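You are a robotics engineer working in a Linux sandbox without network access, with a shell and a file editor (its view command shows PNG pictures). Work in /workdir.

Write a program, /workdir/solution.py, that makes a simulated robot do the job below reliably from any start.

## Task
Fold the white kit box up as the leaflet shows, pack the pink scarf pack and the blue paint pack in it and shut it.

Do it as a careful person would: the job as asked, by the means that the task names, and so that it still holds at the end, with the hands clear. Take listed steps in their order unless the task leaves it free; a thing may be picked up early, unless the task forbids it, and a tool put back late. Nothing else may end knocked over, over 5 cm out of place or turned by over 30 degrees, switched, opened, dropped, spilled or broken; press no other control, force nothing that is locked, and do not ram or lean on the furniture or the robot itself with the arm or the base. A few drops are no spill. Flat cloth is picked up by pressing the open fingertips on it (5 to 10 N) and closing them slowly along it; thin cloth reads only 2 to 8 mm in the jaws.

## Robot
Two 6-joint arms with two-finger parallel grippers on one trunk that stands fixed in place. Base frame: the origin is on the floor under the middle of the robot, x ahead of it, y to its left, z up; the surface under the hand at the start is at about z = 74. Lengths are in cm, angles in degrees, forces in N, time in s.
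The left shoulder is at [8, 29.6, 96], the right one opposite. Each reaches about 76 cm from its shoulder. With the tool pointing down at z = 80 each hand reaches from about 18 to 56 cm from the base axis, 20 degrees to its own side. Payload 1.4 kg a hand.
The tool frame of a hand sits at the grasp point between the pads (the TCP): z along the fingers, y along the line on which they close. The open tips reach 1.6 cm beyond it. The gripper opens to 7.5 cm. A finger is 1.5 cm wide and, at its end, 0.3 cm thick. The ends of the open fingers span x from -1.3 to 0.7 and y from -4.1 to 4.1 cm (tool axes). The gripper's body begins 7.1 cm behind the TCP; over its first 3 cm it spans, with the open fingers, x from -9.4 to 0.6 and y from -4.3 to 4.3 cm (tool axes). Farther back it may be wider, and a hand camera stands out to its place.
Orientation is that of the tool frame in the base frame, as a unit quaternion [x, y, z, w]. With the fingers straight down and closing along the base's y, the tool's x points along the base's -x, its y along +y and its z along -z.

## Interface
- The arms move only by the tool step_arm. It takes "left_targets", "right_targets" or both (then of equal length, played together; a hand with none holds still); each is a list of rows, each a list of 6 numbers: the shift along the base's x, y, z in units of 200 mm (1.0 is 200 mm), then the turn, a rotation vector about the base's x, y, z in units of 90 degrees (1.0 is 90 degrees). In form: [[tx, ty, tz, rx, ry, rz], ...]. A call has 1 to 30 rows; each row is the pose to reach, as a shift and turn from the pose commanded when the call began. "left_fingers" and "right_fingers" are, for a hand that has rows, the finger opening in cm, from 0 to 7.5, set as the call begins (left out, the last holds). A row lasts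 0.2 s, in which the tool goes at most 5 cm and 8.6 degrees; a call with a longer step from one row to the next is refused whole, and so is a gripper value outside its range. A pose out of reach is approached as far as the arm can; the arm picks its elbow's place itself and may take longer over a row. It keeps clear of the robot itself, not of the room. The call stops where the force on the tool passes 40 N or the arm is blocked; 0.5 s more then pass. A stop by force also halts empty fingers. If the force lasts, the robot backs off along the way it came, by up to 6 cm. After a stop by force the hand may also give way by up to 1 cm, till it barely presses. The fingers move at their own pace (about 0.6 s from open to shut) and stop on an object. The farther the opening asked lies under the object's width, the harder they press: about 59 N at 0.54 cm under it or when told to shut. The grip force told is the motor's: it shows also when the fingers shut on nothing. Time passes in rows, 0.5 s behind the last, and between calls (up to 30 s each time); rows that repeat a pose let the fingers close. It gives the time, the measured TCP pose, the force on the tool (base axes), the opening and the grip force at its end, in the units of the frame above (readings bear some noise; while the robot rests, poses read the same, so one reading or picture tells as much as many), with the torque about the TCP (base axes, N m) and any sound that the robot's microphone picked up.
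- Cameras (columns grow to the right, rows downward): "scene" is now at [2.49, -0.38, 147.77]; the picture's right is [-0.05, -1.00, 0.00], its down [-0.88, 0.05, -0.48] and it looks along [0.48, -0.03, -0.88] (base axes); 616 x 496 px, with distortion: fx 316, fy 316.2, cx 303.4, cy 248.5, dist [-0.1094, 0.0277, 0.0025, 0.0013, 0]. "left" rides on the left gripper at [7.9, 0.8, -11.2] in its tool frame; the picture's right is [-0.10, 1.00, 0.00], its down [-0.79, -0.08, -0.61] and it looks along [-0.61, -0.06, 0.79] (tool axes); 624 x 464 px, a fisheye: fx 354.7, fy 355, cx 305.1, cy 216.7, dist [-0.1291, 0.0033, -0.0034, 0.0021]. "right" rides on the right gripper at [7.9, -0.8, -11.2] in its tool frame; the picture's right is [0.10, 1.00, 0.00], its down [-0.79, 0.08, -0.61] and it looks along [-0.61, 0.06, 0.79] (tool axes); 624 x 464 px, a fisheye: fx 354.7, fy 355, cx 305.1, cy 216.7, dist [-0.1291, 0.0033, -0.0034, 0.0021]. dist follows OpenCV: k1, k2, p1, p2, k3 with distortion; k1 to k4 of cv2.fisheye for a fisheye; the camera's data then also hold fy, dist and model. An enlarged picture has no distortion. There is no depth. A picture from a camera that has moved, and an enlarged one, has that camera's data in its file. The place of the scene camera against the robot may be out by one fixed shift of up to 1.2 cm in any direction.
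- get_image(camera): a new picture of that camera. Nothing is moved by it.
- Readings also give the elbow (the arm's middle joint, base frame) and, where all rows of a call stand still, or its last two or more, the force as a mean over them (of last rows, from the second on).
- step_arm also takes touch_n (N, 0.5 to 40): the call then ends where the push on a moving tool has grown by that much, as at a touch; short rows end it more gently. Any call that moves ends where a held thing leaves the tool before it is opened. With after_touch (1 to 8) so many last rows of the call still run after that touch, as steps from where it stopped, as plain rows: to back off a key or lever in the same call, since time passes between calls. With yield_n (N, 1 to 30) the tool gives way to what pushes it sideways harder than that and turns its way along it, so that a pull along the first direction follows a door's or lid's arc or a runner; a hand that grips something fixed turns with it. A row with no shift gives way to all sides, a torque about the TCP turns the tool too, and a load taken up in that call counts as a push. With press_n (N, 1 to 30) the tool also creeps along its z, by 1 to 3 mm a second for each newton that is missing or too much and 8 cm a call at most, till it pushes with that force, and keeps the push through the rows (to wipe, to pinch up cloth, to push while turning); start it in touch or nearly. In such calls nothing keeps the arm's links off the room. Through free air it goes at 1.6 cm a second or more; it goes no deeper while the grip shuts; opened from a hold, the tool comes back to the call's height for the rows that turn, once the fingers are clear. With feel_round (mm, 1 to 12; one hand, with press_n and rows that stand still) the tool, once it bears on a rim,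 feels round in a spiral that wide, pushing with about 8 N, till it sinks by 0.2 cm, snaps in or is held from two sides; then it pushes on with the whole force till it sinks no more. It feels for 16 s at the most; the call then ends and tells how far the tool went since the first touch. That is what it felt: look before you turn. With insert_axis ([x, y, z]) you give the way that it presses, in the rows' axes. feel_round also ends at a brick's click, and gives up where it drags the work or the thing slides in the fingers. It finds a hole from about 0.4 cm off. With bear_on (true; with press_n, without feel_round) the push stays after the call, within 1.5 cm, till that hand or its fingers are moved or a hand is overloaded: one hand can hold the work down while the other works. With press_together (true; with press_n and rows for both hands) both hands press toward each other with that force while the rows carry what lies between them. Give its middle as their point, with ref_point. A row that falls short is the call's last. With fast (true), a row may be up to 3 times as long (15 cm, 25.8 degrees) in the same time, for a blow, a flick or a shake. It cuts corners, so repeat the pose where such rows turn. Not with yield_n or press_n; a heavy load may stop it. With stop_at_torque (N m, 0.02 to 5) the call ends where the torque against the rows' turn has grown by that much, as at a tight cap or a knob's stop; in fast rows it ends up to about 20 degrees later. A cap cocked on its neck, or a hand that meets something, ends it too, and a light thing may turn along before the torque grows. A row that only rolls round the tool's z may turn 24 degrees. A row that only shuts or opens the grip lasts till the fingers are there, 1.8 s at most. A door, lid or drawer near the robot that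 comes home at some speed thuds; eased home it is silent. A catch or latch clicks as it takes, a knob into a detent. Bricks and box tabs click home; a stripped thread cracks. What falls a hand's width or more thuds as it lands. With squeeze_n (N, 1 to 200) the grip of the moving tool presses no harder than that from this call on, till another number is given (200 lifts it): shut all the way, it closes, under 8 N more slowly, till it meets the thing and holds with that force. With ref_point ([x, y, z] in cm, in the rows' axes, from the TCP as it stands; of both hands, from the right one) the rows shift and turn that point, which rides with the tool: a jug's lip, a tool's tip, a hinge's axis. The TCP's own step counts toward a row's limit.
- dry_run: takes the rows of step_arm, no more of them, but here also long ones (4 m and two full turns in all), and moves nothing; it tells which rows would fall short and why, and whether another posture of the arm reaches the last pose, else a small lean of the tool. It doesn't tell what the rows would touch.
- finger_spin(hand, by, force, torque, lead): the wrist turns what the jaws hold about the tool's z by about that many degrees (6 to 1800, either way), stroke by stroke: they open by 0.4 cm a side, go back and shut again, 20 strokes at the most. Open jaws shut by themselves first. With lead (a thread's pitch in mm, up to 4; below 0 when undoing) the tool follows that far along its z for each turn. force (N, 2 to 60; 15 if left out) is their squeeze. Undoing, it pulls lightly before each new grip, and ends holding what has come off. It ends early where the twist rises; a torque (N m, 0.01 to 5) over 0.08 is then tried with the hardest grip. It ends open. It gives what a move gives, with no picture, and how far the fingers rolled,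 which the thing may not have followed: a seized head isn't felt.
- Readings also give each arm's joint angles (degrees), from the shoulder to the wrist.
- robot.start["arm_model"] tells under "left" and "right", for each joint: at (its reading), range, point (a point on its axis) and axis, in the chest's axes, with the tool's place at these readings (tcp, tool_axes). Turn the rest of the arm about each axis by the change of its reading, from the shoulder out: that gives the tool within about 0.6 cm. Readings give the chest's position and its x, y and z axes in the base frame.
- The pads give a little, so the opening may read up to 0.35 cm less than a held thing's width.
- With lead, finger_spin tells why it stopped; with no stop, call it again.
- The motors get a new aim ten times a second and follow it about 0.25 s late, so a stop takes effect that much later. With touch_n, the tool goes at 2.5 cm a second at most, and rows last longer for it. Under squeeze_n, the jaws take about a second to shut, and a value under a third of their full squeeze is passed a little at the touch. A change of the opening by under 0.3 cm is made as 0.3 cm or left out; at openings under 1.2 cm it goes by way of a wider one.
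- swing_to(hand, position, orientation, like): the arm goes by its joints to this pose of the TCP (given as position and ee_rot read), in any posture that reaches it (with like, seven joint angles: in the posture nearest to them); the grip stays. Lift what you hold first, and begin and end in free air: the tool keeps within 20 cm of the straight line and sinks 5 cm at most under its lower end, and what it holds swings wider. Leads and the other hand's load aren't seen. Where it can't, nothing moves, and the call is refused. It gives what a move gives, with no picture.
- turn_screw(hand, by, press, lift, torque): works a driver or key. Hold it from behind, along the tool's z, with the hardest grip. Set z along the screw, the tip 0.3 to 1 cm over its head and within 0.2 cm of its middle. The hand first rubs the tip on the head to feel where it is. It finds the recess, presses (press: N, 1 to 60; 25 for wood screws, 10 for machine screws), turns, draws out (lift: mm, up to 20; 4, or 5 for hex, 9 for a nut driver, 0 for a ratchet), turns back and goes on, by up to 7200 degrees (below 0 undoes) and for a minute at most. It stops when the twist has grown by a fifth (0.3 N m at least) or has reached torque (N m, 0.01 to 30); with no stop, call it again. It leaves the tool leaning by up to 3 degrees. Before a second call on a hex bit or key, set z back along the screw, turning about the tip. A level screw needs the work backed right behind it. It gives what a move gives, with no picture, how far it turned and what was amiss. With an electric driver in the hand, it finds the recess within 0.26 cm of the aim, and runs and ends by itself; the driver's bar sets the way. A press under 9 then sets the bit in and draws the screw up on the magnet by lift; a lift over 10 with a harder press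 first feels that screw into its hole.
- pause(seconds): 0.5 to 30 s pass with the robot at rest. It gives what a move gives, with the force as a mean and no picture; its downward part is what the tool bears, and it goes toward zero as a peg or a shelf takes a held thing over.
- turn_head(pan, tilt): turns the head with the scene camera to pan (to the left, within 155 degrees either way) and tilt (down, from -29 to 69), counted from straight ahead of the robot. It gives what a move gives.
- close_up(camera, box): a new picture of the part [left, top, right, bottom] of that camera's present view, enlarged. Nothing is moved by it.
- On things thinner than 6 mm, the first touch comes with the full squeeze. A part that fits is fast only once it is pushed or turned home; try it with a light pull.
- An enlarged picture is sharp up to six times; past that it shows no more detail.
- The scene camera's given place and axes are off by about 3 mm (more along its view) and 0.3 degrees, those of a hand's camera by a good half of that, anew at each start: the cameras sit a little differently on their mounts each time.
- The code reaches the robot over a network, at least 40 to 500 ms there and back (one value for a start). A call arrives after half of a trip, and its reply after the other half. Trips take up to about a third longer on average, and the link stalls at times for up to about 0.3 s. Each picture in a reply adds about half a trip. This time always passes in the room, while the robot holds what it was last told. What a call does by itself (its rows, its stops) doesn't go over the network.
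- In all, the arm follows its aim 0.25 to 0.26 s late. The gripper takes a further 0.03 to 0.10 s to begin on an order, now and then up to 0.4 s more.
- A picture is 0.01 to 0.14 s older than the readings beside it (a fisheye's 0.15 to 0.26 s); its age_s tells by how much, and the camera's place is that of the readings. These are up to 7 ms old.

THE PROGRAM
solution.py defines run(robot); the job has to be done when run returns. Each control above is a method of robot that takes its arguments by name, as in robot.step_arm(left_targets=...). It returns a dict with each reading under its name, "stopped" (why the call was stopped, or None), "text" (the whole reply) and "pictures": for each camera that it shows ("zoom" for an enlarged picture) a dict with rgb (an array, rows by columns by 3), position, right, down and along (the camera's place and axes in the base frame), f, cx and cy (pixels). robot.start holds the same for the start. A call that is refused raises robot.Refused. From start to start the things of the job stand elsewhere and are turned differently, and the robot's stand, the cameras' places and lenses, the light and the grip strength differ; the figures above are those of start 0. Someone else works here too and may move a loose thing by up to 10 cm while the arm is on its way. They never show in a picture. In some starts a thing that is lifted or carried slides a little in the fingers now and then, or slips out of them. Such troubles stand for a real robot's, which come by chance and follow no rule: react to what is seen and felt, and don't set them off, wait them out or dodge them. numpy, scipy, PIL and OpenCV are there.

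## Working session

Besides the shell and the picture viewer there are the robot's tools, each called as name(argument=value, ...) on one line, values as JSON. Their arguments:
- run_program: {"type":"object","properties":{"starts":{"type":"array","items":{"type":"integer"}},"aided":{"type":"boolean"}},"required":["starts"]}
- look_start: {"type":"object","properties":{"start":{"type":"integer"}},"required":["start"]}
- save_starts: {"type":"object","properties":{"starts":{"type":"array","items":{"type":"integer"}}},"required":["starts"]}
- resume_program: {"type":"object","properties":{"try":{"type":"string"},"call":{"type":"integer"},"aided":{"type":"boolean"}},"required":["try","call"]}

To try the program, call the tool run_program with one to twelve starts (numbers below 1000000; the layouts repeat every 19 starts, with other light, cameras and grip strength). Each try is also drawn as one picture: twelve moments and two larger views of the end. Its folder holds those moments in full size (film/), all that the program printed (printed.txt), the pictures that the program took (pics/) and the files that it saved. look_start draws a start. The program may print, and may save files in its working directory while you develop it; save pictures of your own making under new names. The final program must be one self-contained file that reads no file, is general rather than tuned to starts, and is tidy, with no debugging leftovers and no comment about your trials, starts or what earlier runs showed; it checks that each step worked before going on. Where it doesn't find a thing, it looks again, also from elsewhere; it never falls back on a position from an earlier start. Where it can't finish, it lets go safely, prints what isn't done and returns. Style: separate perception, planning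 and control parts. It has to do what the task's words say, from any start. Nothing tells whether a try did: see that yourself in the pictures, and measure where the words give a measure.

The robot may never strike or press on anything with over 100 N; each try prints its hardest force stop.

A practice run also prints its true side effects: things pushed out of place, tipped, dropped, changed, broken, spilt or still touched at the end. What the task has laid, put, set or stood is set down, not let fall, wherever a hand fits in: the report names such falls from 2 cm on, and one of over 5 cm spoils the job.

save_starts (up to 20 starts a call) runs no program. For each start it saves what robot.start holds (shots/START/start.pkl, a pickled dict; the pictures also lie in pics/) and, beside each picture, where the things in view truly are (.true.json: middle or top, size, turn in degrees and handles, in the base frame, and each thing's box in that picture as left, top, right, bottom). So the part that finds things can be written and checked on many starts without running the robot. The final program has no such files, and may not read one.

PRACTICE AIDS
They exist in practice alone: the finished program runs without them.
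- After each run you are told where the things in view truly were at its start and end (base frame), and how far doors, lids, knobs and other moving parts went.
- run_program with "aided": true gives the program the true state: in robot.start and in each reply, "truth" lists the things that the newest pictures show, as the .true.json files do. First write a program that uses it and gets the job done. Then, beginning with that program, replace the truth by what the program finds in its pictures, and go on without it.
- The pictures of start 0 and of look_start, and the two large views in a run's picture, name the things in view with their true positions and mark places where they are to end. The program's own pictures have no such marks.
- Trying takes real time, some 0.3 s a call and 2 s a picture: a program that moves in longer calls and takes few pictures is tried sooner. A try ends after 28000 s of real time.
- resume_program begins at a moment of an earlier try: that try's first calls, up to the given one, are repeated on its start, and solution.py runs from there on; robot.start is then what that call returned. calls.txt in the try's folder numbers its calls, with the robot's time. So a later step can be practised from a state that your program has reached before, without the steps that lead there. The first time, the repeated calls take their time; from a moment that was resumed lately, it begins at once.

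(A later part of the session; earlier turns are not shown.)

View /tmp/m.png

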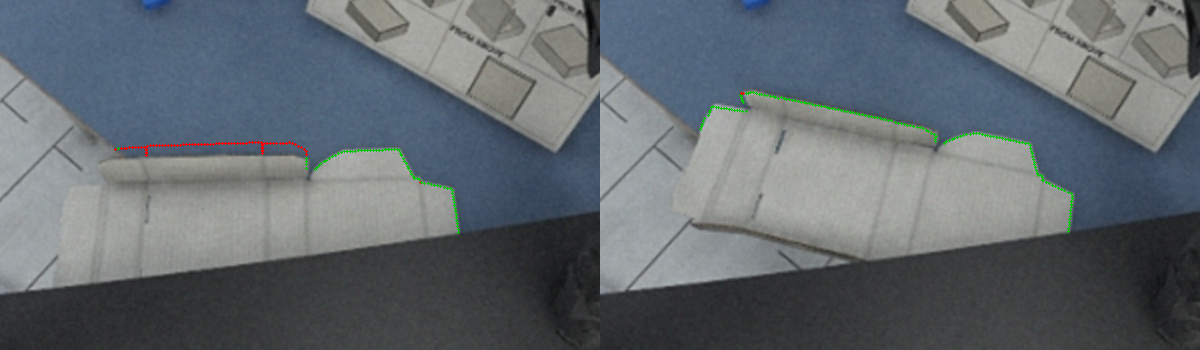

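```bash
cd /workdir; wc -l src/*; cat src/1_model.py
```

```text
   442 src/1_model.py
   411 src/2_perception.py
   231 src/3_planning.py
   357 src/4_control.py
   904 src/5_steps.py
  2345 total
"""Folds a mailer box up from its flat blank, packs two packs into it and shuts it.

The file has five parts: models, perception, planning, control and the steps of the job.
Lengths are in cm, angles in degrees and forces in N.  The box frame has its origin on the table
under the middle of the box's base; its axes are u (toward the front wall), v and z (up).
"""
import itertools
from collections import Counter, namedtuple

import cv2
import numpy as np
from scipy import ndimage
from scipy.optimize import least_squares, minimize
from scipy.spatial.transform import Rotation


class Trouble(Exception):
    """The job cannot be finished."""


class Retry(Exception):
    """A step has to be planned anew from a fresh look."""


# ======================================================================================= models

X, Y, Z = np.eye(3)
TABLE = 74.0
SIGN = {'left': 1, 'right': -1}
OTHER = {'left': 'right', 'right': 'left'}


def dot(a, b):
    return (a * b).sum(-1)


def norm(v):
    return np.linalg.norm(v, axis=-1)


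def unit(v):
    return v / (norm(v)[..., None] + 1e-12)


def sin(angle):
    return np.sin(np.radians(angle))


def cos(angle):
    return np.cos(np.radians(angle))


def atan(y, x):
    return np.degrees(np.arctan2(y, x))


def wrap(angle):
    return (angle + 180) % 360 - 180


def heading(angle):
    """Level unit vector(s) at this angle from the first axis."""
    return np.stack([cos(angle), sin(angle), np.zeros(np.shape(angle))], -1)


def rising(angle):
    """Unit vector in the box's u-z plane, at this angle above u."""
    return np.array([cos(angle), 0, sin(angle)])


def rot(axis, angle):
    """Matrix (or stack of matrices) of a turn about a unit axis."""
    x, y, z = axis
    skew = np.array([[0, -z, y], [z, 0, -x], [-y, x, 0.]])
    angle = np.asarray(angle)[..., None, None]
    return np.eye(3) + sin(angle) * skew + (1 - cos(angle)) * (skew @ skew)


def turn(vector):
    return Rotation.from_rotvec(np.radians(vector)).as_matrix()


def turn_vector(matrix):
    return np.degrees(Rotation.from_matrix(matrix).as_rotvec())


def down(yaw=0., pitch=0., roll=0.):
    """Tool pointing down, its body toward the heading yaw; pitch tips the fingers that way."""
    return rot(Z, yaw) @ rot(X, roll) @ rot(Y, -pitch) @ np.diag([-1., 1, -1])


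def half_planes(outline):
    """Outward normals and offsets of the convex hull of points in the plane."""
    hull = cv2.convexHull(np.float32(outline))[:, 0].astype(float)
    along = unit(np.roll(hull, -1, 0) - hull)
    normals = np.c_[along[:, 1], -along[:, 0]]
    return normals, dot(normals, hull)


def outside(planes, points):
    """How far points lie outside a convex outline; below zero inside it."""
    normals, offsets = planes
    return (points[..., :2] @ normals.T - offsets).max(-1)


# ---------------------------------------------------------------------------------------- arms

TIP = np.array([0, 0, 1.6])
WRIST = np.array([-4.4, 0, -16.63])
UPPER_ARM, FOREARM, FOREARM_BEND, WRIST_LINK = 26.4, 25.23, 103.77, 7.4
JOINT_MIN = np.array([-148, -88, 2, -88, 2, -118.])
JOINT_MAX = np.array([173, 118, 175, 88, 178, 118.])
JOINT_STIFFNESS = np.array([80, 80, 80, 10, 10, 10.])        # N m per radian
LINK_MASS = np.array([1.5, 1.0, 0.45, 0.9])
CHEST_FRONT, CHEST_Z, CHEST_HALF = 15.3, 82.55, 2.8

Chain = namedtuple('Chain', 'tcp axes joints joint_axes')


def shoulder(hand):
    return np.array([6, 30. * SIGN[hand], 96])


def inverse(hand, tcp, axes):
    """Joint angles for tool poses; NaN where a pose is out of reach."""
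    sign, wrist = SIGN[hand], tcp + axes @ WRIST - shoulder(hand)
    azimuth = atan(wrist[..., 1], wrist[..., 0])
    out, across = heading(azimuth), heading(azimuth + 90)
    x, z = axes[..., 0], axes[..., 2]
    sideways = dot(z, across)
    link = unit(z - sideways[..., None] * across)
    link_angle = (atan(link[..., 2], dot(link, out)) + 270) % 360 - 270
    far = dot(wrist, out) - 2 - WRIST_LINK * dot(link, out)
    high = wrist[..., 2] - WRIST_LINK * link[..., 2]
    span = np.hypot(far, high)
    opening = (span ** 2 + UPPER_ARM ** 2 - FOREARM ** 2) / (2 * span * UPPER_ARM)
    beyond = (span > UPPER_ARM + FOREARM + .7) | (span < 5)
    upper = atan(high, far) + np.degrees(np.arccos(np.where(beyond, np.nan, np.clip(opening, -1, 1))))
    q2 = 90 - upper
    q3 = FOREARM_BEND - q2 - atan(high - UPPER_ARM * sin(upper), far - UPPER_ARM * cos(upper))
    normal = np.cross(across, link)
    return np.stack([-sign * azimuth, q2, q3, 90 - q2 - q3 - link_angle,
                     90 + sign * np.degrees(np.arcsin(np.clip(sideways, -1, 1))),
                     -sign * atan(dot(x, np.cross(z, normal)), dot(x, normal))], -1)


def forward(hand, q):
    """Tool pose, joint places and joint axes for joint angles."""
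    sign = SIGN[hand]
    out, across = heading(-sign * q[..., 0]), heading(90 - sign * q[..., 0])
    q2, q3, q4, q5, q6 = (q[..., k, None] for k in range(1, 6))

    def toward(elevation):
        return out * cos(elevation) + Z * sin(elevation)

    root = shoulder(hand) + 2 * out
    elbow = root + UPPER_ARM * toward(90 - q2)
    bend = elbow + FOREARM * toward(FOREARM_BEND - q2 - q3)
    link = toward(90 - q2 - q3 - q4)
    wrist, normal = bend + WRIST_LINK * link, np.cross(link, across)
    z = link * cos(q5 - 90) + across * sign * sin(q5 - 90)
    x = -normal * cos(q6) + np.cross(z, normal) * sign * sin(q6)
    axes = np.stack([x, np.cross(z, x), z], -1)
    return Chain(wrist - axes @ WRIST, axes,
                 np.stack([root - 2 * out, root, elbow, bend, wrist, wrist], -2),
                 np.stack([-sign * Z + 0 * out, across, across, across, sign * normal, -sign * z], -2))


def joint_margin(q):
    """Degrees to the nearest joint's end, or eighths of a cm to the end of the arm's reach."""
    stretch = (UPPER_ARM + FOREARM) * (1 - cos((q[..., 2] + 90 - FOREARM_BEND) / 2))
    return np.nan_to_num(np.minimum(np.minimum(q - JOINT_MIN, JOINT_MAX - q).min(-1), 8 * stretch), nan=-50)


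def jacobian(hand, q, at):
    """Motion of the tool's point `at` for each joint, in m per radian."""
    chain = forward(hand, q)
    return np.cross(chain.joint_axes, (chain.tcp + chain.axes @ at - chain.joints) / 100)


def gravity_torque(hand, q):
    chain = forward(hand, q)
    joints = chain.joints
    centres = np.concatenate([(joints[..., 1:4, :] + joints[..., 2:5, :]) / 2,
                              joints[..., 4:5, :] + 6 * chain.axes[..., None, :, 2]], -2)
    moments = np.cross((centres[..., None, :, :] - joints[..., None, :]) / 100, -9.81 * LINK_MASS[:, None] * Z)
    borne = np.arange(4) >= np.minimum(np.arange(6) - 1, 3)[:, None]
    return dot((moments * borne[..., None]).sum(-2), chain.joint_axes)


def both_sides(balls):
    return np.array([(x, sign * y, z, r) for x, y, z, r in balls for sign in ((1, -1) if y else (1,))])


# Balls (x, y, z, radius) that cover the open hand, for keeping off the trunk and the leaflet.
HAND_COVER = both_sides([(-1.33, 2.95, -2.48, 3.49), (-8.07, 4.64, -6.13, 2.85), (-.33, 4.69, -5.47, 2.64),
                         (.15, 3.85, 1.25, 1.43), (-4.5, 3.6, -10, 3.57), (8.69, 0, -12.13, 2.5),
                         (5.69, 0, -11.8, 2.1)])
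COVER_RADII = np.r_[HAND_COVER[:, 3], 4.14, 4.14, 5.56, 3.6, 3.6, 3.6, 4.5]
HAND_CORNERS = both_sides([(-9.4, 4.3, -7.1, 0), (.6, 4.3, -7.1, 0), (10, 2, -10.5, 0)])[:, :3]
# Closer fitting balls of the forearm, the wrist link and the hand, for keeping the arms apart.
FOREARM_BALLS = both_sides([(2.3, 0, 1.1, 3.3), (-.5, 0, -2.2, 4.6), (-1, 0, -8.2, 4.8), (-.7, 0, -16.2, 3.2),
                            (0, 0, -23.4, 5.2), (.3, 0, 1.7, 3.4)])
WRIST_BALLS = both_sides([(-.6, 0, -1.3, 3.9), (.1, 0, .9, 3.2), (-7.1, 0, .9, 2.9), (-6.9, 0, -1.9, 2.9)])
HAND_BALLS = both_sides([(8.6, 0, -12, 1.8), (4.5, 0, -12, 1.5), (-4.3, 0, -12.6, 2.8), (-9.2, 3.2, -7, 1.3),
                         (-4.6, 3.3, -8.3, 1.4), (0, 3.7, -7.3, 1.2), (-.3, 0, 0, 1), (-2, 0, -3.5, 1.8)])
BALL_RADII = np.r_[FOREARM_BALLS[:, 3], WRIST_BALLS[:, 3], HAND_BALLS[:, 3]]


def placed(origin, axes, points):
    return origin[..., None, :] + points[..., :3] @ np.swapaxes(axes, -1, -2)


def cover(chain):
    elbow, bend, wrist = (chain.joints[..., k, :] for k in (2, 3, 4))
    links = [wrist, (bend + wrist) / 2] + [bend + (elbow - bend) * k / 4 for k in range(5)]
    return np.concatenate([placed(chain.tcp, chain.axes, HAND_COVER), np.stack(links, -2)], -2)


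def balls(chain):
    parts, across = [placed(chain.tcp, chain.axes, HAND_BALLS)], chain.joint_axes[..., 1, :]
    for k, link in ((4, WRIST_BALLS), (3, FOREARM_BALLS)):
        along = unit(chain.joints[..., k, :] - chain.joints[..., k - 1, :])
        parts.insert(0, placed(chain.joints[..., k, :], np.stack([np.cross(across, along), across, along], -1), link))
    return np.concatenate(parts, -2)


def arm_gap(these, those):
    """Room between two arms, given by their balls."""
    gaps = norm(these[..., :, None, :] - those[..., None, :, :]) - BALL_RADII[:, None] - BALL_RADII
    return gaps.min((-1, -2))


def fixture_gap(chain, centres):
    """Room between an arm (with its cover) and the trunk, and under the arm and the hand's body."""
    x, y, z = np.moveaxis(centres, -1, 0)
    chest = np.hypot(np.maximum(x - CHEST_FRONT, 0), np.maximum(abs(z - CHEST_Z) - CHEST_HALF, 0))
    shoulders = np.sqrt((x - 6.6) ** 2 + (abs(y) - 30) ** 2 + (z - 96) ** 2) - 5
    lowest = np.minimum((z - COVER_RADII)[..., len(HAND_COVER):].min(-1),
                        placed(chain.tcp, chain.axes, HAND_CORNERS)[..., 2].min(-1))
    return np.minimum((np.minimum(chest, shoulders) - COVER_RADII).min(-1), lowest - TABLE)


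def hand_gap(tip, axes, opening, points):
    """Room between a hand (wedge-shaped fingers, body and camera) and the nearest of the points."""
    if not len(points):
        return np.full(tip.shape[:-1], 99.)
    local = (points - tip[..., None, :]) @ axes
    x, y, back = local[..., 0], abs(local[..., 1]) - np.asarray(opening)[..., None] / 2, -local[..., 2]
    finger = np.maximum.reduce([x - .7, -.68 * (x + .5 + 1.05 * back), -y, y - np.clip(.3 + .28 * back, .3, 2.3),
                                -back, back - 8.7])
    body = np.maximum.reduce([abs(x + 4.6) - 6, abs(local[..., 1]) - 5, 8.7 - back, back - 22])
    camera = norm(local - [8.3, 0, -13.6]) - 2.6
    return np.minimum.reduce([finger, body, camera]).min(-1)


class ArmError:
    """How the true pose of a tool differs from its readings: joint offsets, sag and a shift."""
    SAG = np.array([0, .05, .15, .35, 1.2, 0])                 # degrees per N m
    SPREAD = np.r_[[2] * 6, .01, .05, .07, .2, .4, .01, 1.2, 1.2, .4, .3, .3, [.15] * 3, [.2] * 3]

    def __init__(self, hand, values=np.zeros(len(SPREAD))):
        self.hand = hand
        self.offset, self.sag, self.shift, tilt, self.camera_shift, camera_turn = np.split(values, [6, 12, 15, 17, 20])
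        self.tilt, self.camera_turn = turn(np.r_[tilt, 0]), turn(camera_turn)

    def bend(self, q):
        return self.offset + (self.SAG + self.sag) * gravity_torque(self.hand, q)

    def true_pose(self, q):
        tcp, axes = forward(self.hand, q + self.bend(q))[:2]
        return self.tilt @ (tcp - TABLE * Z) + TABLE * Z + self.shift, self.tilt @ axes

    def joints_for(self, tcp, axes):
        q = inverse(self.hand, (tcp - self.shift - TABLE * Z) @ self.tilt + TABLE * Z, self.tilt.T @ axes)
        return q - self.bend(q)


# -------------------------------------------------------------------------------------- things

CARD = 0.25
HALF_DEPTH, HALF_WIDTH, WALL, WALL_TOP, LID = 8.15, 8.65, 5.11, 0.67, 15.3

Panel = namedtuple('Panel', 'parent hinge away outline')


def mirrored(half):
    return half + [(u, -v) for u, v in half[::-1]]


def blank_panels():
    """Panels of the flat blank: a point of each one's crease, its heading from there and its outline."""
    panels = {
        'base': Panel(None, (0, 0), 0, mirrored([(8.15, 8.65), (-8.15, 8.65)])),
        'front wall': Panel('base', (8.15, 0), 0, mirrored([(13.26, 8.73), (8.15, 8.73)])),
        'wall top': Panel('front wall', (13.26, 0), 0, mirrored([(13.93, 8.28), (13.26, 8.32)])),
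        'inner wall': Panel('wall top', (13.93, 0), 0, mirrored(
            [(18.76, 2.93), (19.06, 3.12), (19.06, 6.18), (18.76, 6.37), (18.76, 7.99), (13.93, 8.28)])),
        'back wall': Panel('base', (-8.15, 0), 180, mirrored([(-8.15, 8.6), (-13.26, 8.6)])),
        'lid': Panel('back wall', (-13.26, 0), 180, mirrored([(-13.26, 8.2), (-28.56, 8.2)])),
        'flap': Panel('lid', (-28.56, 0), 180, mirrored([(-28.56, 7.62), (-32.73, 6.45)]))}
    half = {
        'side': Panel('base', (0, 8.65), 90, [(7.82, 8.65), (7.82, 13.63), (-7.82, 13.63), (-7.82, 8.65)]),
        'front ear': Panel('side', (7.82, 0), 0,
                           [(13.8, 8.88), (13.8, 12.45), (11.84, 13.45), (7.82, 13.45), (7.82, 8.88)]),
        'back ear': Panel('side', (-7.82, 0), 180,
                          [(-7.82, 8.9), (-7.82, 13.45), (-11.6, 13.45), (-13.57, 12.48), (-13.57, 8.9)]),
        'wing': Panel('lid', (-22, 8.2), 90, [(-13.82, 8.2), (-13.98, 8.98), (-14.55, 9.83), (-15.46, 10.67),
                                              (-16.86, 11.55), (-18.55, 12.37), (-26.17, 12.37), (-27.8, 8.2)])}
    for (side, sign), (name, (parent, (u, v), away, outline)) in itertools.product(SIDES.items(), half.items()):
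        panels[f'{side} {name}'] = Panel(f'{side} {parent}' if parent in half else parent, (u, sign * v), sign * away,
                                         [(a, sign * b) for a, b in outline[::sign]])
    return panels


SIDES = {'right': 1, 'left': -1}
PANELS = blank_panels()
NAMES = list(PANELS)
PLANES = [half_planes(panel.outline) for panel in PANELS.values()]
LOCKED = {'front wall': 90, 'wall top': 90, 'inner wall': 90, 'right front ear': 90, 'left front ear': 90}
FRONT_EARS = [NAMES.index(f'{side} front ear') for side in SIDES]


def carried_by(name):
    """Numbers of the panels that turn with a crease."""
    return [NAMES.index(name)] + [k for child in NAMES if PANELS[child].parent == name for k in carried_by(child)]


def blank_rims(step=0.4):
    """Points along the panels' rims: place, outward direction, panel number and whether the rim is cut."""
    places, outward, numbers = [], [], []
    for number, panel in enumerate(PANELS.values()):
        corners = np.c_[panel.outline, np.full(len(panel.outline), CARD / 2)]
        for a, b in zip(corners, np.roll(corners, -1, 0)):
            count = int(norm(b - a) / step)
            places += [a + (b - a) * (k + .5) / count for k in range(count)]
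            outward += [np.cross(unit(b - a), Z)] * count
            numbers += [number] * count
    places, outward, numbers = np.array(places), np.array(outward), np.array(numbers)
    joined = [(outside(planes, places + .04 * outward) < 0) & (numbers != k) for k, planes in enumerate(PLANES)]
    return places, outward, numbers, ~np.any(joined, 0)


RIM, RIM_OUTWARD, RIM_PANEL, RIM_CUT = blank_rims()


class Placed:
    """Something that stands on the table."""

    def __init__(self, x, y, yaw):
        self.x, self.y, self.yaw = x, y, yaw
        self.origin, self.axes = np.array([x, y, TABLE]), rot(Z, yaw)

    def world(self, points):
        return self.origin + np.asarray(points) @ self.axes.T

    def local(self, points):
        return (points - self.origin) @ self.axes


class Box(Placed):
    """The box: where it stands and how far each crease is folded."""

    def __init__(self, x, y, yaw, angles=None):
        super().__init__(x, y, yaw)
        self.angles = {name: 0. for name in NAMES} | (angles or {})

    def __getitem__(self, name):
        return self.angles[name]

    def at(self, x, y, yaw):
        return Box(x, y, yaw, self.angles)

    def folded(self, angles):
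        return Box(self.x, self.y, self.yaw, self.angles | angles)

    def frames(self):
        """For each panel, the turn and shift that take it from the flat blank to its place."""
        frames = {None: (self.axes, self.origin)}
        for name, panel in PANELS.items():
            fold, hinge = rot(heading(panel.away - 90), self[name]), np.r_[panel.hinge, CARD / 2]
            axes, origin = frames[panel.parent]
            frames[name] = axes @ fold, axes @ (hinge - fold @ hinge) + origin
        return np.array([frames[name][0] for name in NAMES]), np.array([frames[name][1] for name in NAMES])

    def rim(self, above=-1., without=()):
        """Points along the rims that stand at least so high above the table, without those of some panels."""
        axes, origins = self.frames()
        points = (dot(axes[RIM_PANEL], RIM[:, None]) + origins[RIM_PANEL])[::2]
        return points[(points[:, 2] > TABLE + above) & ~np.isin(RIM_PANEL[::2], without)]

    def outlines(self):
        return [placed(origin, axes, np.c_[panel.outline, np.full(len(panel.outline), CARD / 2)])
                for panel, axes, origin in zip(PANELS.values(), *self.frames())]


def curl(box):
    """How far the inner wall is turned against the front wall."""
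    return box['wall top'] + box['inner wall']


PACK_SIZES = {'pink scarf pack': np.array([11.5, 4.8, 2.0]), 'blue paint pack': np.array([11.0, 4.0, 1.8])}


class Pack(Placed):
    """A pack that lies flat, its long side along its first axis."""

    def __init__(self, name, x, y, yaw, floor=0.):
        super().__init__(x, y, yaw)
        self.name, self.size, self.floor = name, PACK_SIZES[name], floor

    def corners(self):
        return self.world(np.array(list(itertools.product((-.5, .5), (-.5, .5), (0, 1)))) * self.size + self.floor * Z)

    def rim(self):
        grid = np.array(list(itertools.product(np.linspace(-.5, .5, 11), (-.5, 0, .5), (.4, 1))))
        return self.world(grid * self.size + self.floor * Z)


def packs_apart(pack, other):
    return outside(half_planes(other.corners()[:, :2]), pack.rim()).min() > .3


def well_packed(pack, slack):
    """Whether a pack, given in the box's frame, leaves room for the flap, the wings and the back wall."""
    u, v, _ = pack.corners().T
    return u.min() > -7.4 - slack and u.max() < 6.3 + slack and abs(v).max() < 7.2 + slack


class Leaflet(Placed):
    """The leaflet's board; its origin is the middle of its lower edge, and it leans back along its first axis."""
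    WIDTH, DEPTH, HEIGHT = 42., 13.6, 26.5

    def face(self, across, up):
        """Points of the board, by their place across it and their share of its height."""
        across, up = np.broadcast_arrays(across, up)
        return np.stack([up * self.DEPTH, across, up * self.HEIGHT], -1)

    def gap(self, points):
        back, across, up = np.moveaxis(self.local(points), -1, 0)
        front = (up * self.DEPTH - back * self.HEIGHT) / np.hypot(self.DEPTH, self.HEIGHT)
        return np.maximum.reduce([front, abs(across) - self.WIDTH / 2, up - self.HEIGHT])
```

```bash
cd /workdir; cat src/3_planning.py
```

```text
# ===================================================================================== planning

# A pose puts the tool's point `at` on `point`; `force` is what the hand is to exert there.
Pose = namedtuple('Pose', 'point axes force at', defaults=(None, TIP))
PARK = {hand: Pose(np.array([28, 38. * sign, 98]), down(0, 10), at=np.zeros(3)) for hand, sign in SIGN.items()}
GOOD, FAIR = 8, 3.5        # ease of a pose: degrees to a joint's end, or eighths of a cm to an obstacle


def in_world(frame, pose):
    force = None if pose.force is None else frame.axes @ pose.force
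    return Pose(frame.world(pose.point), frame.axes @ pose.axes, force, pose.at)


def stacked(poses):
    """TCP places and axes of a list of poses."""
    return np.array([pose.point - pose.axes @ pose.at for pose in poses]), np.array([pose.axes for pose in poses])


class Way:
    """One way of doing a step: a hand, its key poses in the box frame and the points that must lie on the table."""

    def __init__(self, hand, poses, cost=0., feet=(), opening=7.5, **settings):
        self.hand, self.poses, self.cost, self.opening = hand, poses, cost, opening
        self.feet = np.reshape(feet, (-1, 3))
        self.helper = None
        vars(self).update(settings)

    def resembles(self, other):
        these, those = self.poses[-1], other.poses[-1]
        return self.hand == other.hand and norm(these.point - those.point) < 2 and abs(these.axes - those.axes).max() < .2


class Scene:
    """What is known of the table, the things on it and the arms' errors."""

    def __init__(self):
        self.table = self.box = self.leaflet = self.carried = None
        self.packs, self.packed = {}, {}           # still loose; packed, and given in the box's frame
        self.locked = False                        # the front wall's tabs have clicked home
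        self.errors = {hand: ArmError(hand) for hand in SIGN}
        self.failures = []                         # steps and ways that have failed with the box in its present place

    def loose_points(self, but=None):
        return np.concatenate([np.zeros((0, 3))] + [pack.rim() for name, pack in self.packs.items() if name != but])

    def joints(self, hand, tcp, axes):
        """Roughly the joint readings at these true poses."""
        return inverse(hand, tcp - self.errors[hand].shift, axes) - self.errors[hand].offset

    def ease(self, hand, tcp, axes):
        """How far poses are from the joints' ends, the trunk, the table and the leaflet."""
        q = self.joints(hand, tcp, axes)
        ease = np.array(joint_margin(q))
        within = ease > 0
        chain = forward(hand, q[within])
        centres = cover(chain)
        gap = fixture_gap(chain, centres)
        if self.leaflet:
            centres = centres + (tcp[within] - chain.tcp)[:, None]
            gap = np.minimum(gap, (self.leaflet.gap(centres) - COVER_RADII).min(-1))
        ease[within] = np.minimum(ease[within], 8 * gap)
        return ease

    def rate(self, ways, places):
        """The ease of each way (columns) with the box at each place (rows of x, y, yaw)."""
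        origins, turned = np.c_[places[:, :2], np.full(len(places), TABLE)], rot(Z, places[:, 2])
        ratings = np.full((len(places), len(ways)), 30.)
        for column, way in enumerate(ways):
            if len(way.feet):
                ratings[:, column] = np.minimum(30, -8 * outside(self.table, placed(origins, turned, way.feet)).max(1))
        for hand, key in itertools.product(SIGN, range(max((len(way.poses) for way in ways), default=0))):
            columns = np.flatnonzero([way.hand == hand and key < len(way.poses) for way in ways])
            rows, picks = np.nonzero(ratings[:, columns] > 0)
            if len(rows):
                tcp, axes = stacked([ways[column].poses[key] for column in columns])
                ease = self.ease(hand, origins[rows] + dot(turned[rows], tcp[picks, None]), turned[rows] @ axes[picks])
                ratings[rows, columns[picks]] = np.minimum(ratings[rows, columns[picks]], ease)
        return ratings

    def way_balls(self, ways, box):
        """The arm's balls at each key pose of these ways of one hand."""
        tcp, axes = stacked([pose for way in ways for pose in way.poses])
        q = self.errors[ways[0].hand].joints_for(box.world(tcp), box.axes @ axes)
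        return balls(forward(ways[0].hand, q.reshape(len(ways), -1, 6)))

    def ranked(self, ways, box, least):
        """The ways that are easy enough with the box there, best first."""
        ease = self.rate(ways, np.array([[box.x, box.y, box.yaw]]))[0]
        for way, value in zip(ways, ease):
            way.ease = value
        return sorted((way for way in ways if way.ease >= least),
                      key=lambda way: way.cost - 2 * min(way.ease, 12) - .4 * min(way.ease, 25))

    def promising(self, step, ways, box):
        """Makes the ways dearer that have failed once with the box there, and drops those that have failed twice."""
        failed = [way for name, way in self.failures if name == str(step) and box is self.box]
        faults = [sum(map(way.resembles, failed)) for way in ways]
        for way, count in zip(ways, faults):
            way.cost += 6 * count
        return [way for way, count in zip(ways, faults) if count < 2]

    def choose(self, step, box, least):
        """The best way of doing a step with the box there, with its helper if it needs one; None if there is none."""
        loose, helpers = self.loose_points(step.pack), {}
        for way in self.ranked(self.promising(step, step.ways(self, box), box), box, least)[:16]:
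            tcp, axes = stacked([in_world(box, pose) for pose in way.poses])
            if hand_gap(tcp + axes @ TIP, axes, way.opening, loose).min() < .6:
                continue
            if not step.helpers:
                return way
            other = OTHER[way.hand]
            if other not in helpers:
                ranked = self.ranked(step.helpers(self, box, other), box, least)[:900]
                helpers[other] = [(part, self.way_balls(part, box))
                                  for part in (ranked[k:k + 60] for k in range(0, len(ranked), 60))]
            taken = self.way_balls([way], box)
            for part, wanted in helpers[other]:
                apart = np.flatnonzero(arm_gap(wanted, taken).min(1) > 1.5 + least / 8)
                if len(apart):
                    way.helper = part[apart[0]]
                    return way
        return None

    def room(self, box, places):
        """How far the box at these places keeps from the leaflet, the packs, the trunk and the table's border."""
        origins, turned = np.c_[places[:, :2], np.full(len(places), TABLE)], rot(Z, places[:, 2])
        rim = placed(origins, turned, box.local(box.rim()[::2]))
        middle = placed(origins, turned, np.array([[-6., 0, 0], [2, 0, 0]]))
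        gaps = [-outside(self.table, middle).max(1) - 3, np.hypot(rim[..., 0], rim[..., 1]).min(1) - 13,
                np.maximum(rim[..., 0] - CHEST_FRONT, TABLE + 1.2 - rim[..., 2] + 2).min(1)]
        if self.leaflet:
            gaps.append(self.leaflet.gap(rim).min(1))
        for pack in self.packs.values():
            beside = abs(pack.local(rim)[..., :2]) - pack.size[:2] / 2
            gaps.append(np.minimum(beside.max(-1).min(1), norm((origins - pack.origin)[:, :2]) - 12))
        return np.min(gaps, 0)

    def open_places(self, box):
        """Places to which the box can be slid in a straight line."""
        here = np.array([box.x, box.y, box.yaw])
        grid = np.array(list(itertools.product(range(24, 58, 2), range(-24, 26, 2), range(-60, 61, 6))), float)
        grid[:, 2] += box.yaw
        allowed = min(self.room(box, here[None])[0] - .2, .7)
        for share, least in ((1, 1.5), (.5, allowed), (.25, allowed), (.75, allowed), (.1, allowed)):
            parts = np.array_split(here + (grid - here) * share, len(grid) // 500 + 1)
            grid = grid[np.concatenate([self.room(box, part) for part in parts]) > least]
        return grid

    def better_place(self, agenda, slide, least):
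        """A place for the box that allows the first of these (step, box) pairs and as many more as can be."""
        box = self.box
        places, here = self.open_places(box), np.array([box.x, box.y, box.yaw])
        grips = self.ranked(slide.ways(self, box), box, least)
        places = places[norm((places - here) * [1, 1, .3]) > 3]
        places = places[self.rate(grips, places).max(1, initial=0) >= least]
        merit, count = np.zeros(len(places)), np.zeros(len(places))
        alive = np.arange(len(places))
        for number, (step, state) in enumerate(agenda):
            ways = step.ways(self, state)
            ease = self.rate(ways, places[alive])
            value = np.where(ease >= least + 1, np.minimum(ease, 20) - [way.cost / 2 for way in ways], -99)
            value = value.max(1, initial=-99)
            alive, value = alive[value > -99], value[value > -99]
            merit[alive] += value
            count[alive] = number + 1
            if not len(alive):
                break
        effort = .15 * norm((places - here) * [1, 1, .3])
        order = np.argsort(effort - 100 * count - merit / np.maximum(count, 1))
        tried = []
        for place in places[order[count[order] > 0]]:
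            if len(tried) < 30 and all(norm((place - other) * [1, 1, .3]) > 2.5 for other in tried):
                tried.append(place)
                way = slide.way_to(self, grips, place, least)
                if way and self.choose(agenda[0][0], box.at(*place), least):
                    return way
        return None

    def route(self, hand, start, goal, opening, other, load=None):
        """Joint angles along a clear path between two postures, and the least room on it."""
        count = int(np.clip(abs(goal - start).max() / 6, 3, 60))
        share = np.linspace(0, 1, count + 1)[1:, None]
        tcp, axes = forward(hand, start + (goal - start) * share)[:2]
        bows = np.array(list(itertools.product((0, 5, 10, -5), SIGN[hand] * np.array([0, 8, 16]), (0, 3, 7, 13))))
        tcp = tcp + bows[:, None] * np.sin(np.pi * share) ** .7
        q = inverse(hand, tcp, np.broadcast_to(axes, tcp.shape + (3,)))
        chain = forward(hand, q)
        true_tcp, true_axes = forward(hand, q + self.errors[hand].offset)[:2]
        true_tcp = true_tcp + self.errors[hand].shift
        tips, centres = true_tcp + true_axes @ TIP, cover(chain)
        gaps = [joint_margin(q) / 4 + .5, fixture_gap(chain, centres) + .5, arm_gap(balls(chain), other) - 1,
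                tips[..., 2] - TABLE - 1]
        if self.leaflet:
            gaps.append((self.leaflet.gap(centres + (true_tcp - chain.tcp)[..., None, :]) - COVER_RADII).min(-1) + .5)
        if self.box:
            things = np.r_[self.box.rim(1.), self.loose_points(load and load.name)]
            gaps.append(hand_gap(tips, true_axes, opening, things) + .5)
            if load and len(things):
                beside = norm((things - tips[..., None, :])[..., :2]) - load.size[0] / 2 - 3
                gaps.append(np.maximum(beside, tips[..., None, 2] - things[:, 2] - .2).min(-1) + 1)
        room = np.nan_to_num(np.min(gaps, 0), nan=-9)
        wanted = np.minimum(3, 1.2 + 12 * np.minimum(share, 1 - share)[:, 0])
        best = (np.minimum(room - wanted, 0)[:, :-1].min(1) - .01 * abs(bows).sum(1)).argmax()
        return q[best], room[best, :-1].min()

    def viewpoints(self, hand, camera, count):
        """Varied poses from which a hand's camera (its place and axis in the tool frame) sees much of the blank."""
        random = np.random.default_rng(0)
        tips = random.uniform([22, -30, TABLE + 9], [62, 28, TABLE + 17], (3000, 3))
        bearings = atan(*(tips - shoulder(hand))[:, 1::-1].T)
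        angles = random.uniform([-20, -50, -100], [45, 50, 100], (3000, 3))
        axes = down(bearings, angles[:, 0], angles[:, 1]) @ rot(Z, angles[:, 2])
        tcp = tips - axes @ TIP
        rays = unit(self.box.world(RIM[RIM_CUT][::3]) - (tcp + axes @ camera[0])[:, None])
        seen = (dot(rays, (axes @ camera[1])[:, None]) > cos(42)).mean(1)
        usable = (self.ease(hand, tcp, axes) > 14) & (seen > .3)
        if self.leaflet:
            usable &= self.leaflet.gap(placed(tcp, axes, HAND_COVER)).min(1) > 7
        tips, axes, q, seen = tips[usable], axes[usable], inverse(hand, tcp, axes)[usable], seen[usable]
        if len(q) < count:
            return []
        features = q * [2, 2, 1.5, 1, 1, .5]
        chosen = [int(seen.argmax())]
        while len(chosen) < count:
            chosen.append(int((norm(features[:, None] - features[chosen]).min(1) * np.sqrt(seen)).argmax()))
        tour = chosen[:1]
        while len(tour) < count:
            tour.append(min(set(chosen) - set(tour), key=lambda k: abs(q[k] - q[tour[-1]]).max()))
        return [Pose(tips[k], axes[k]) for k in tour]
```

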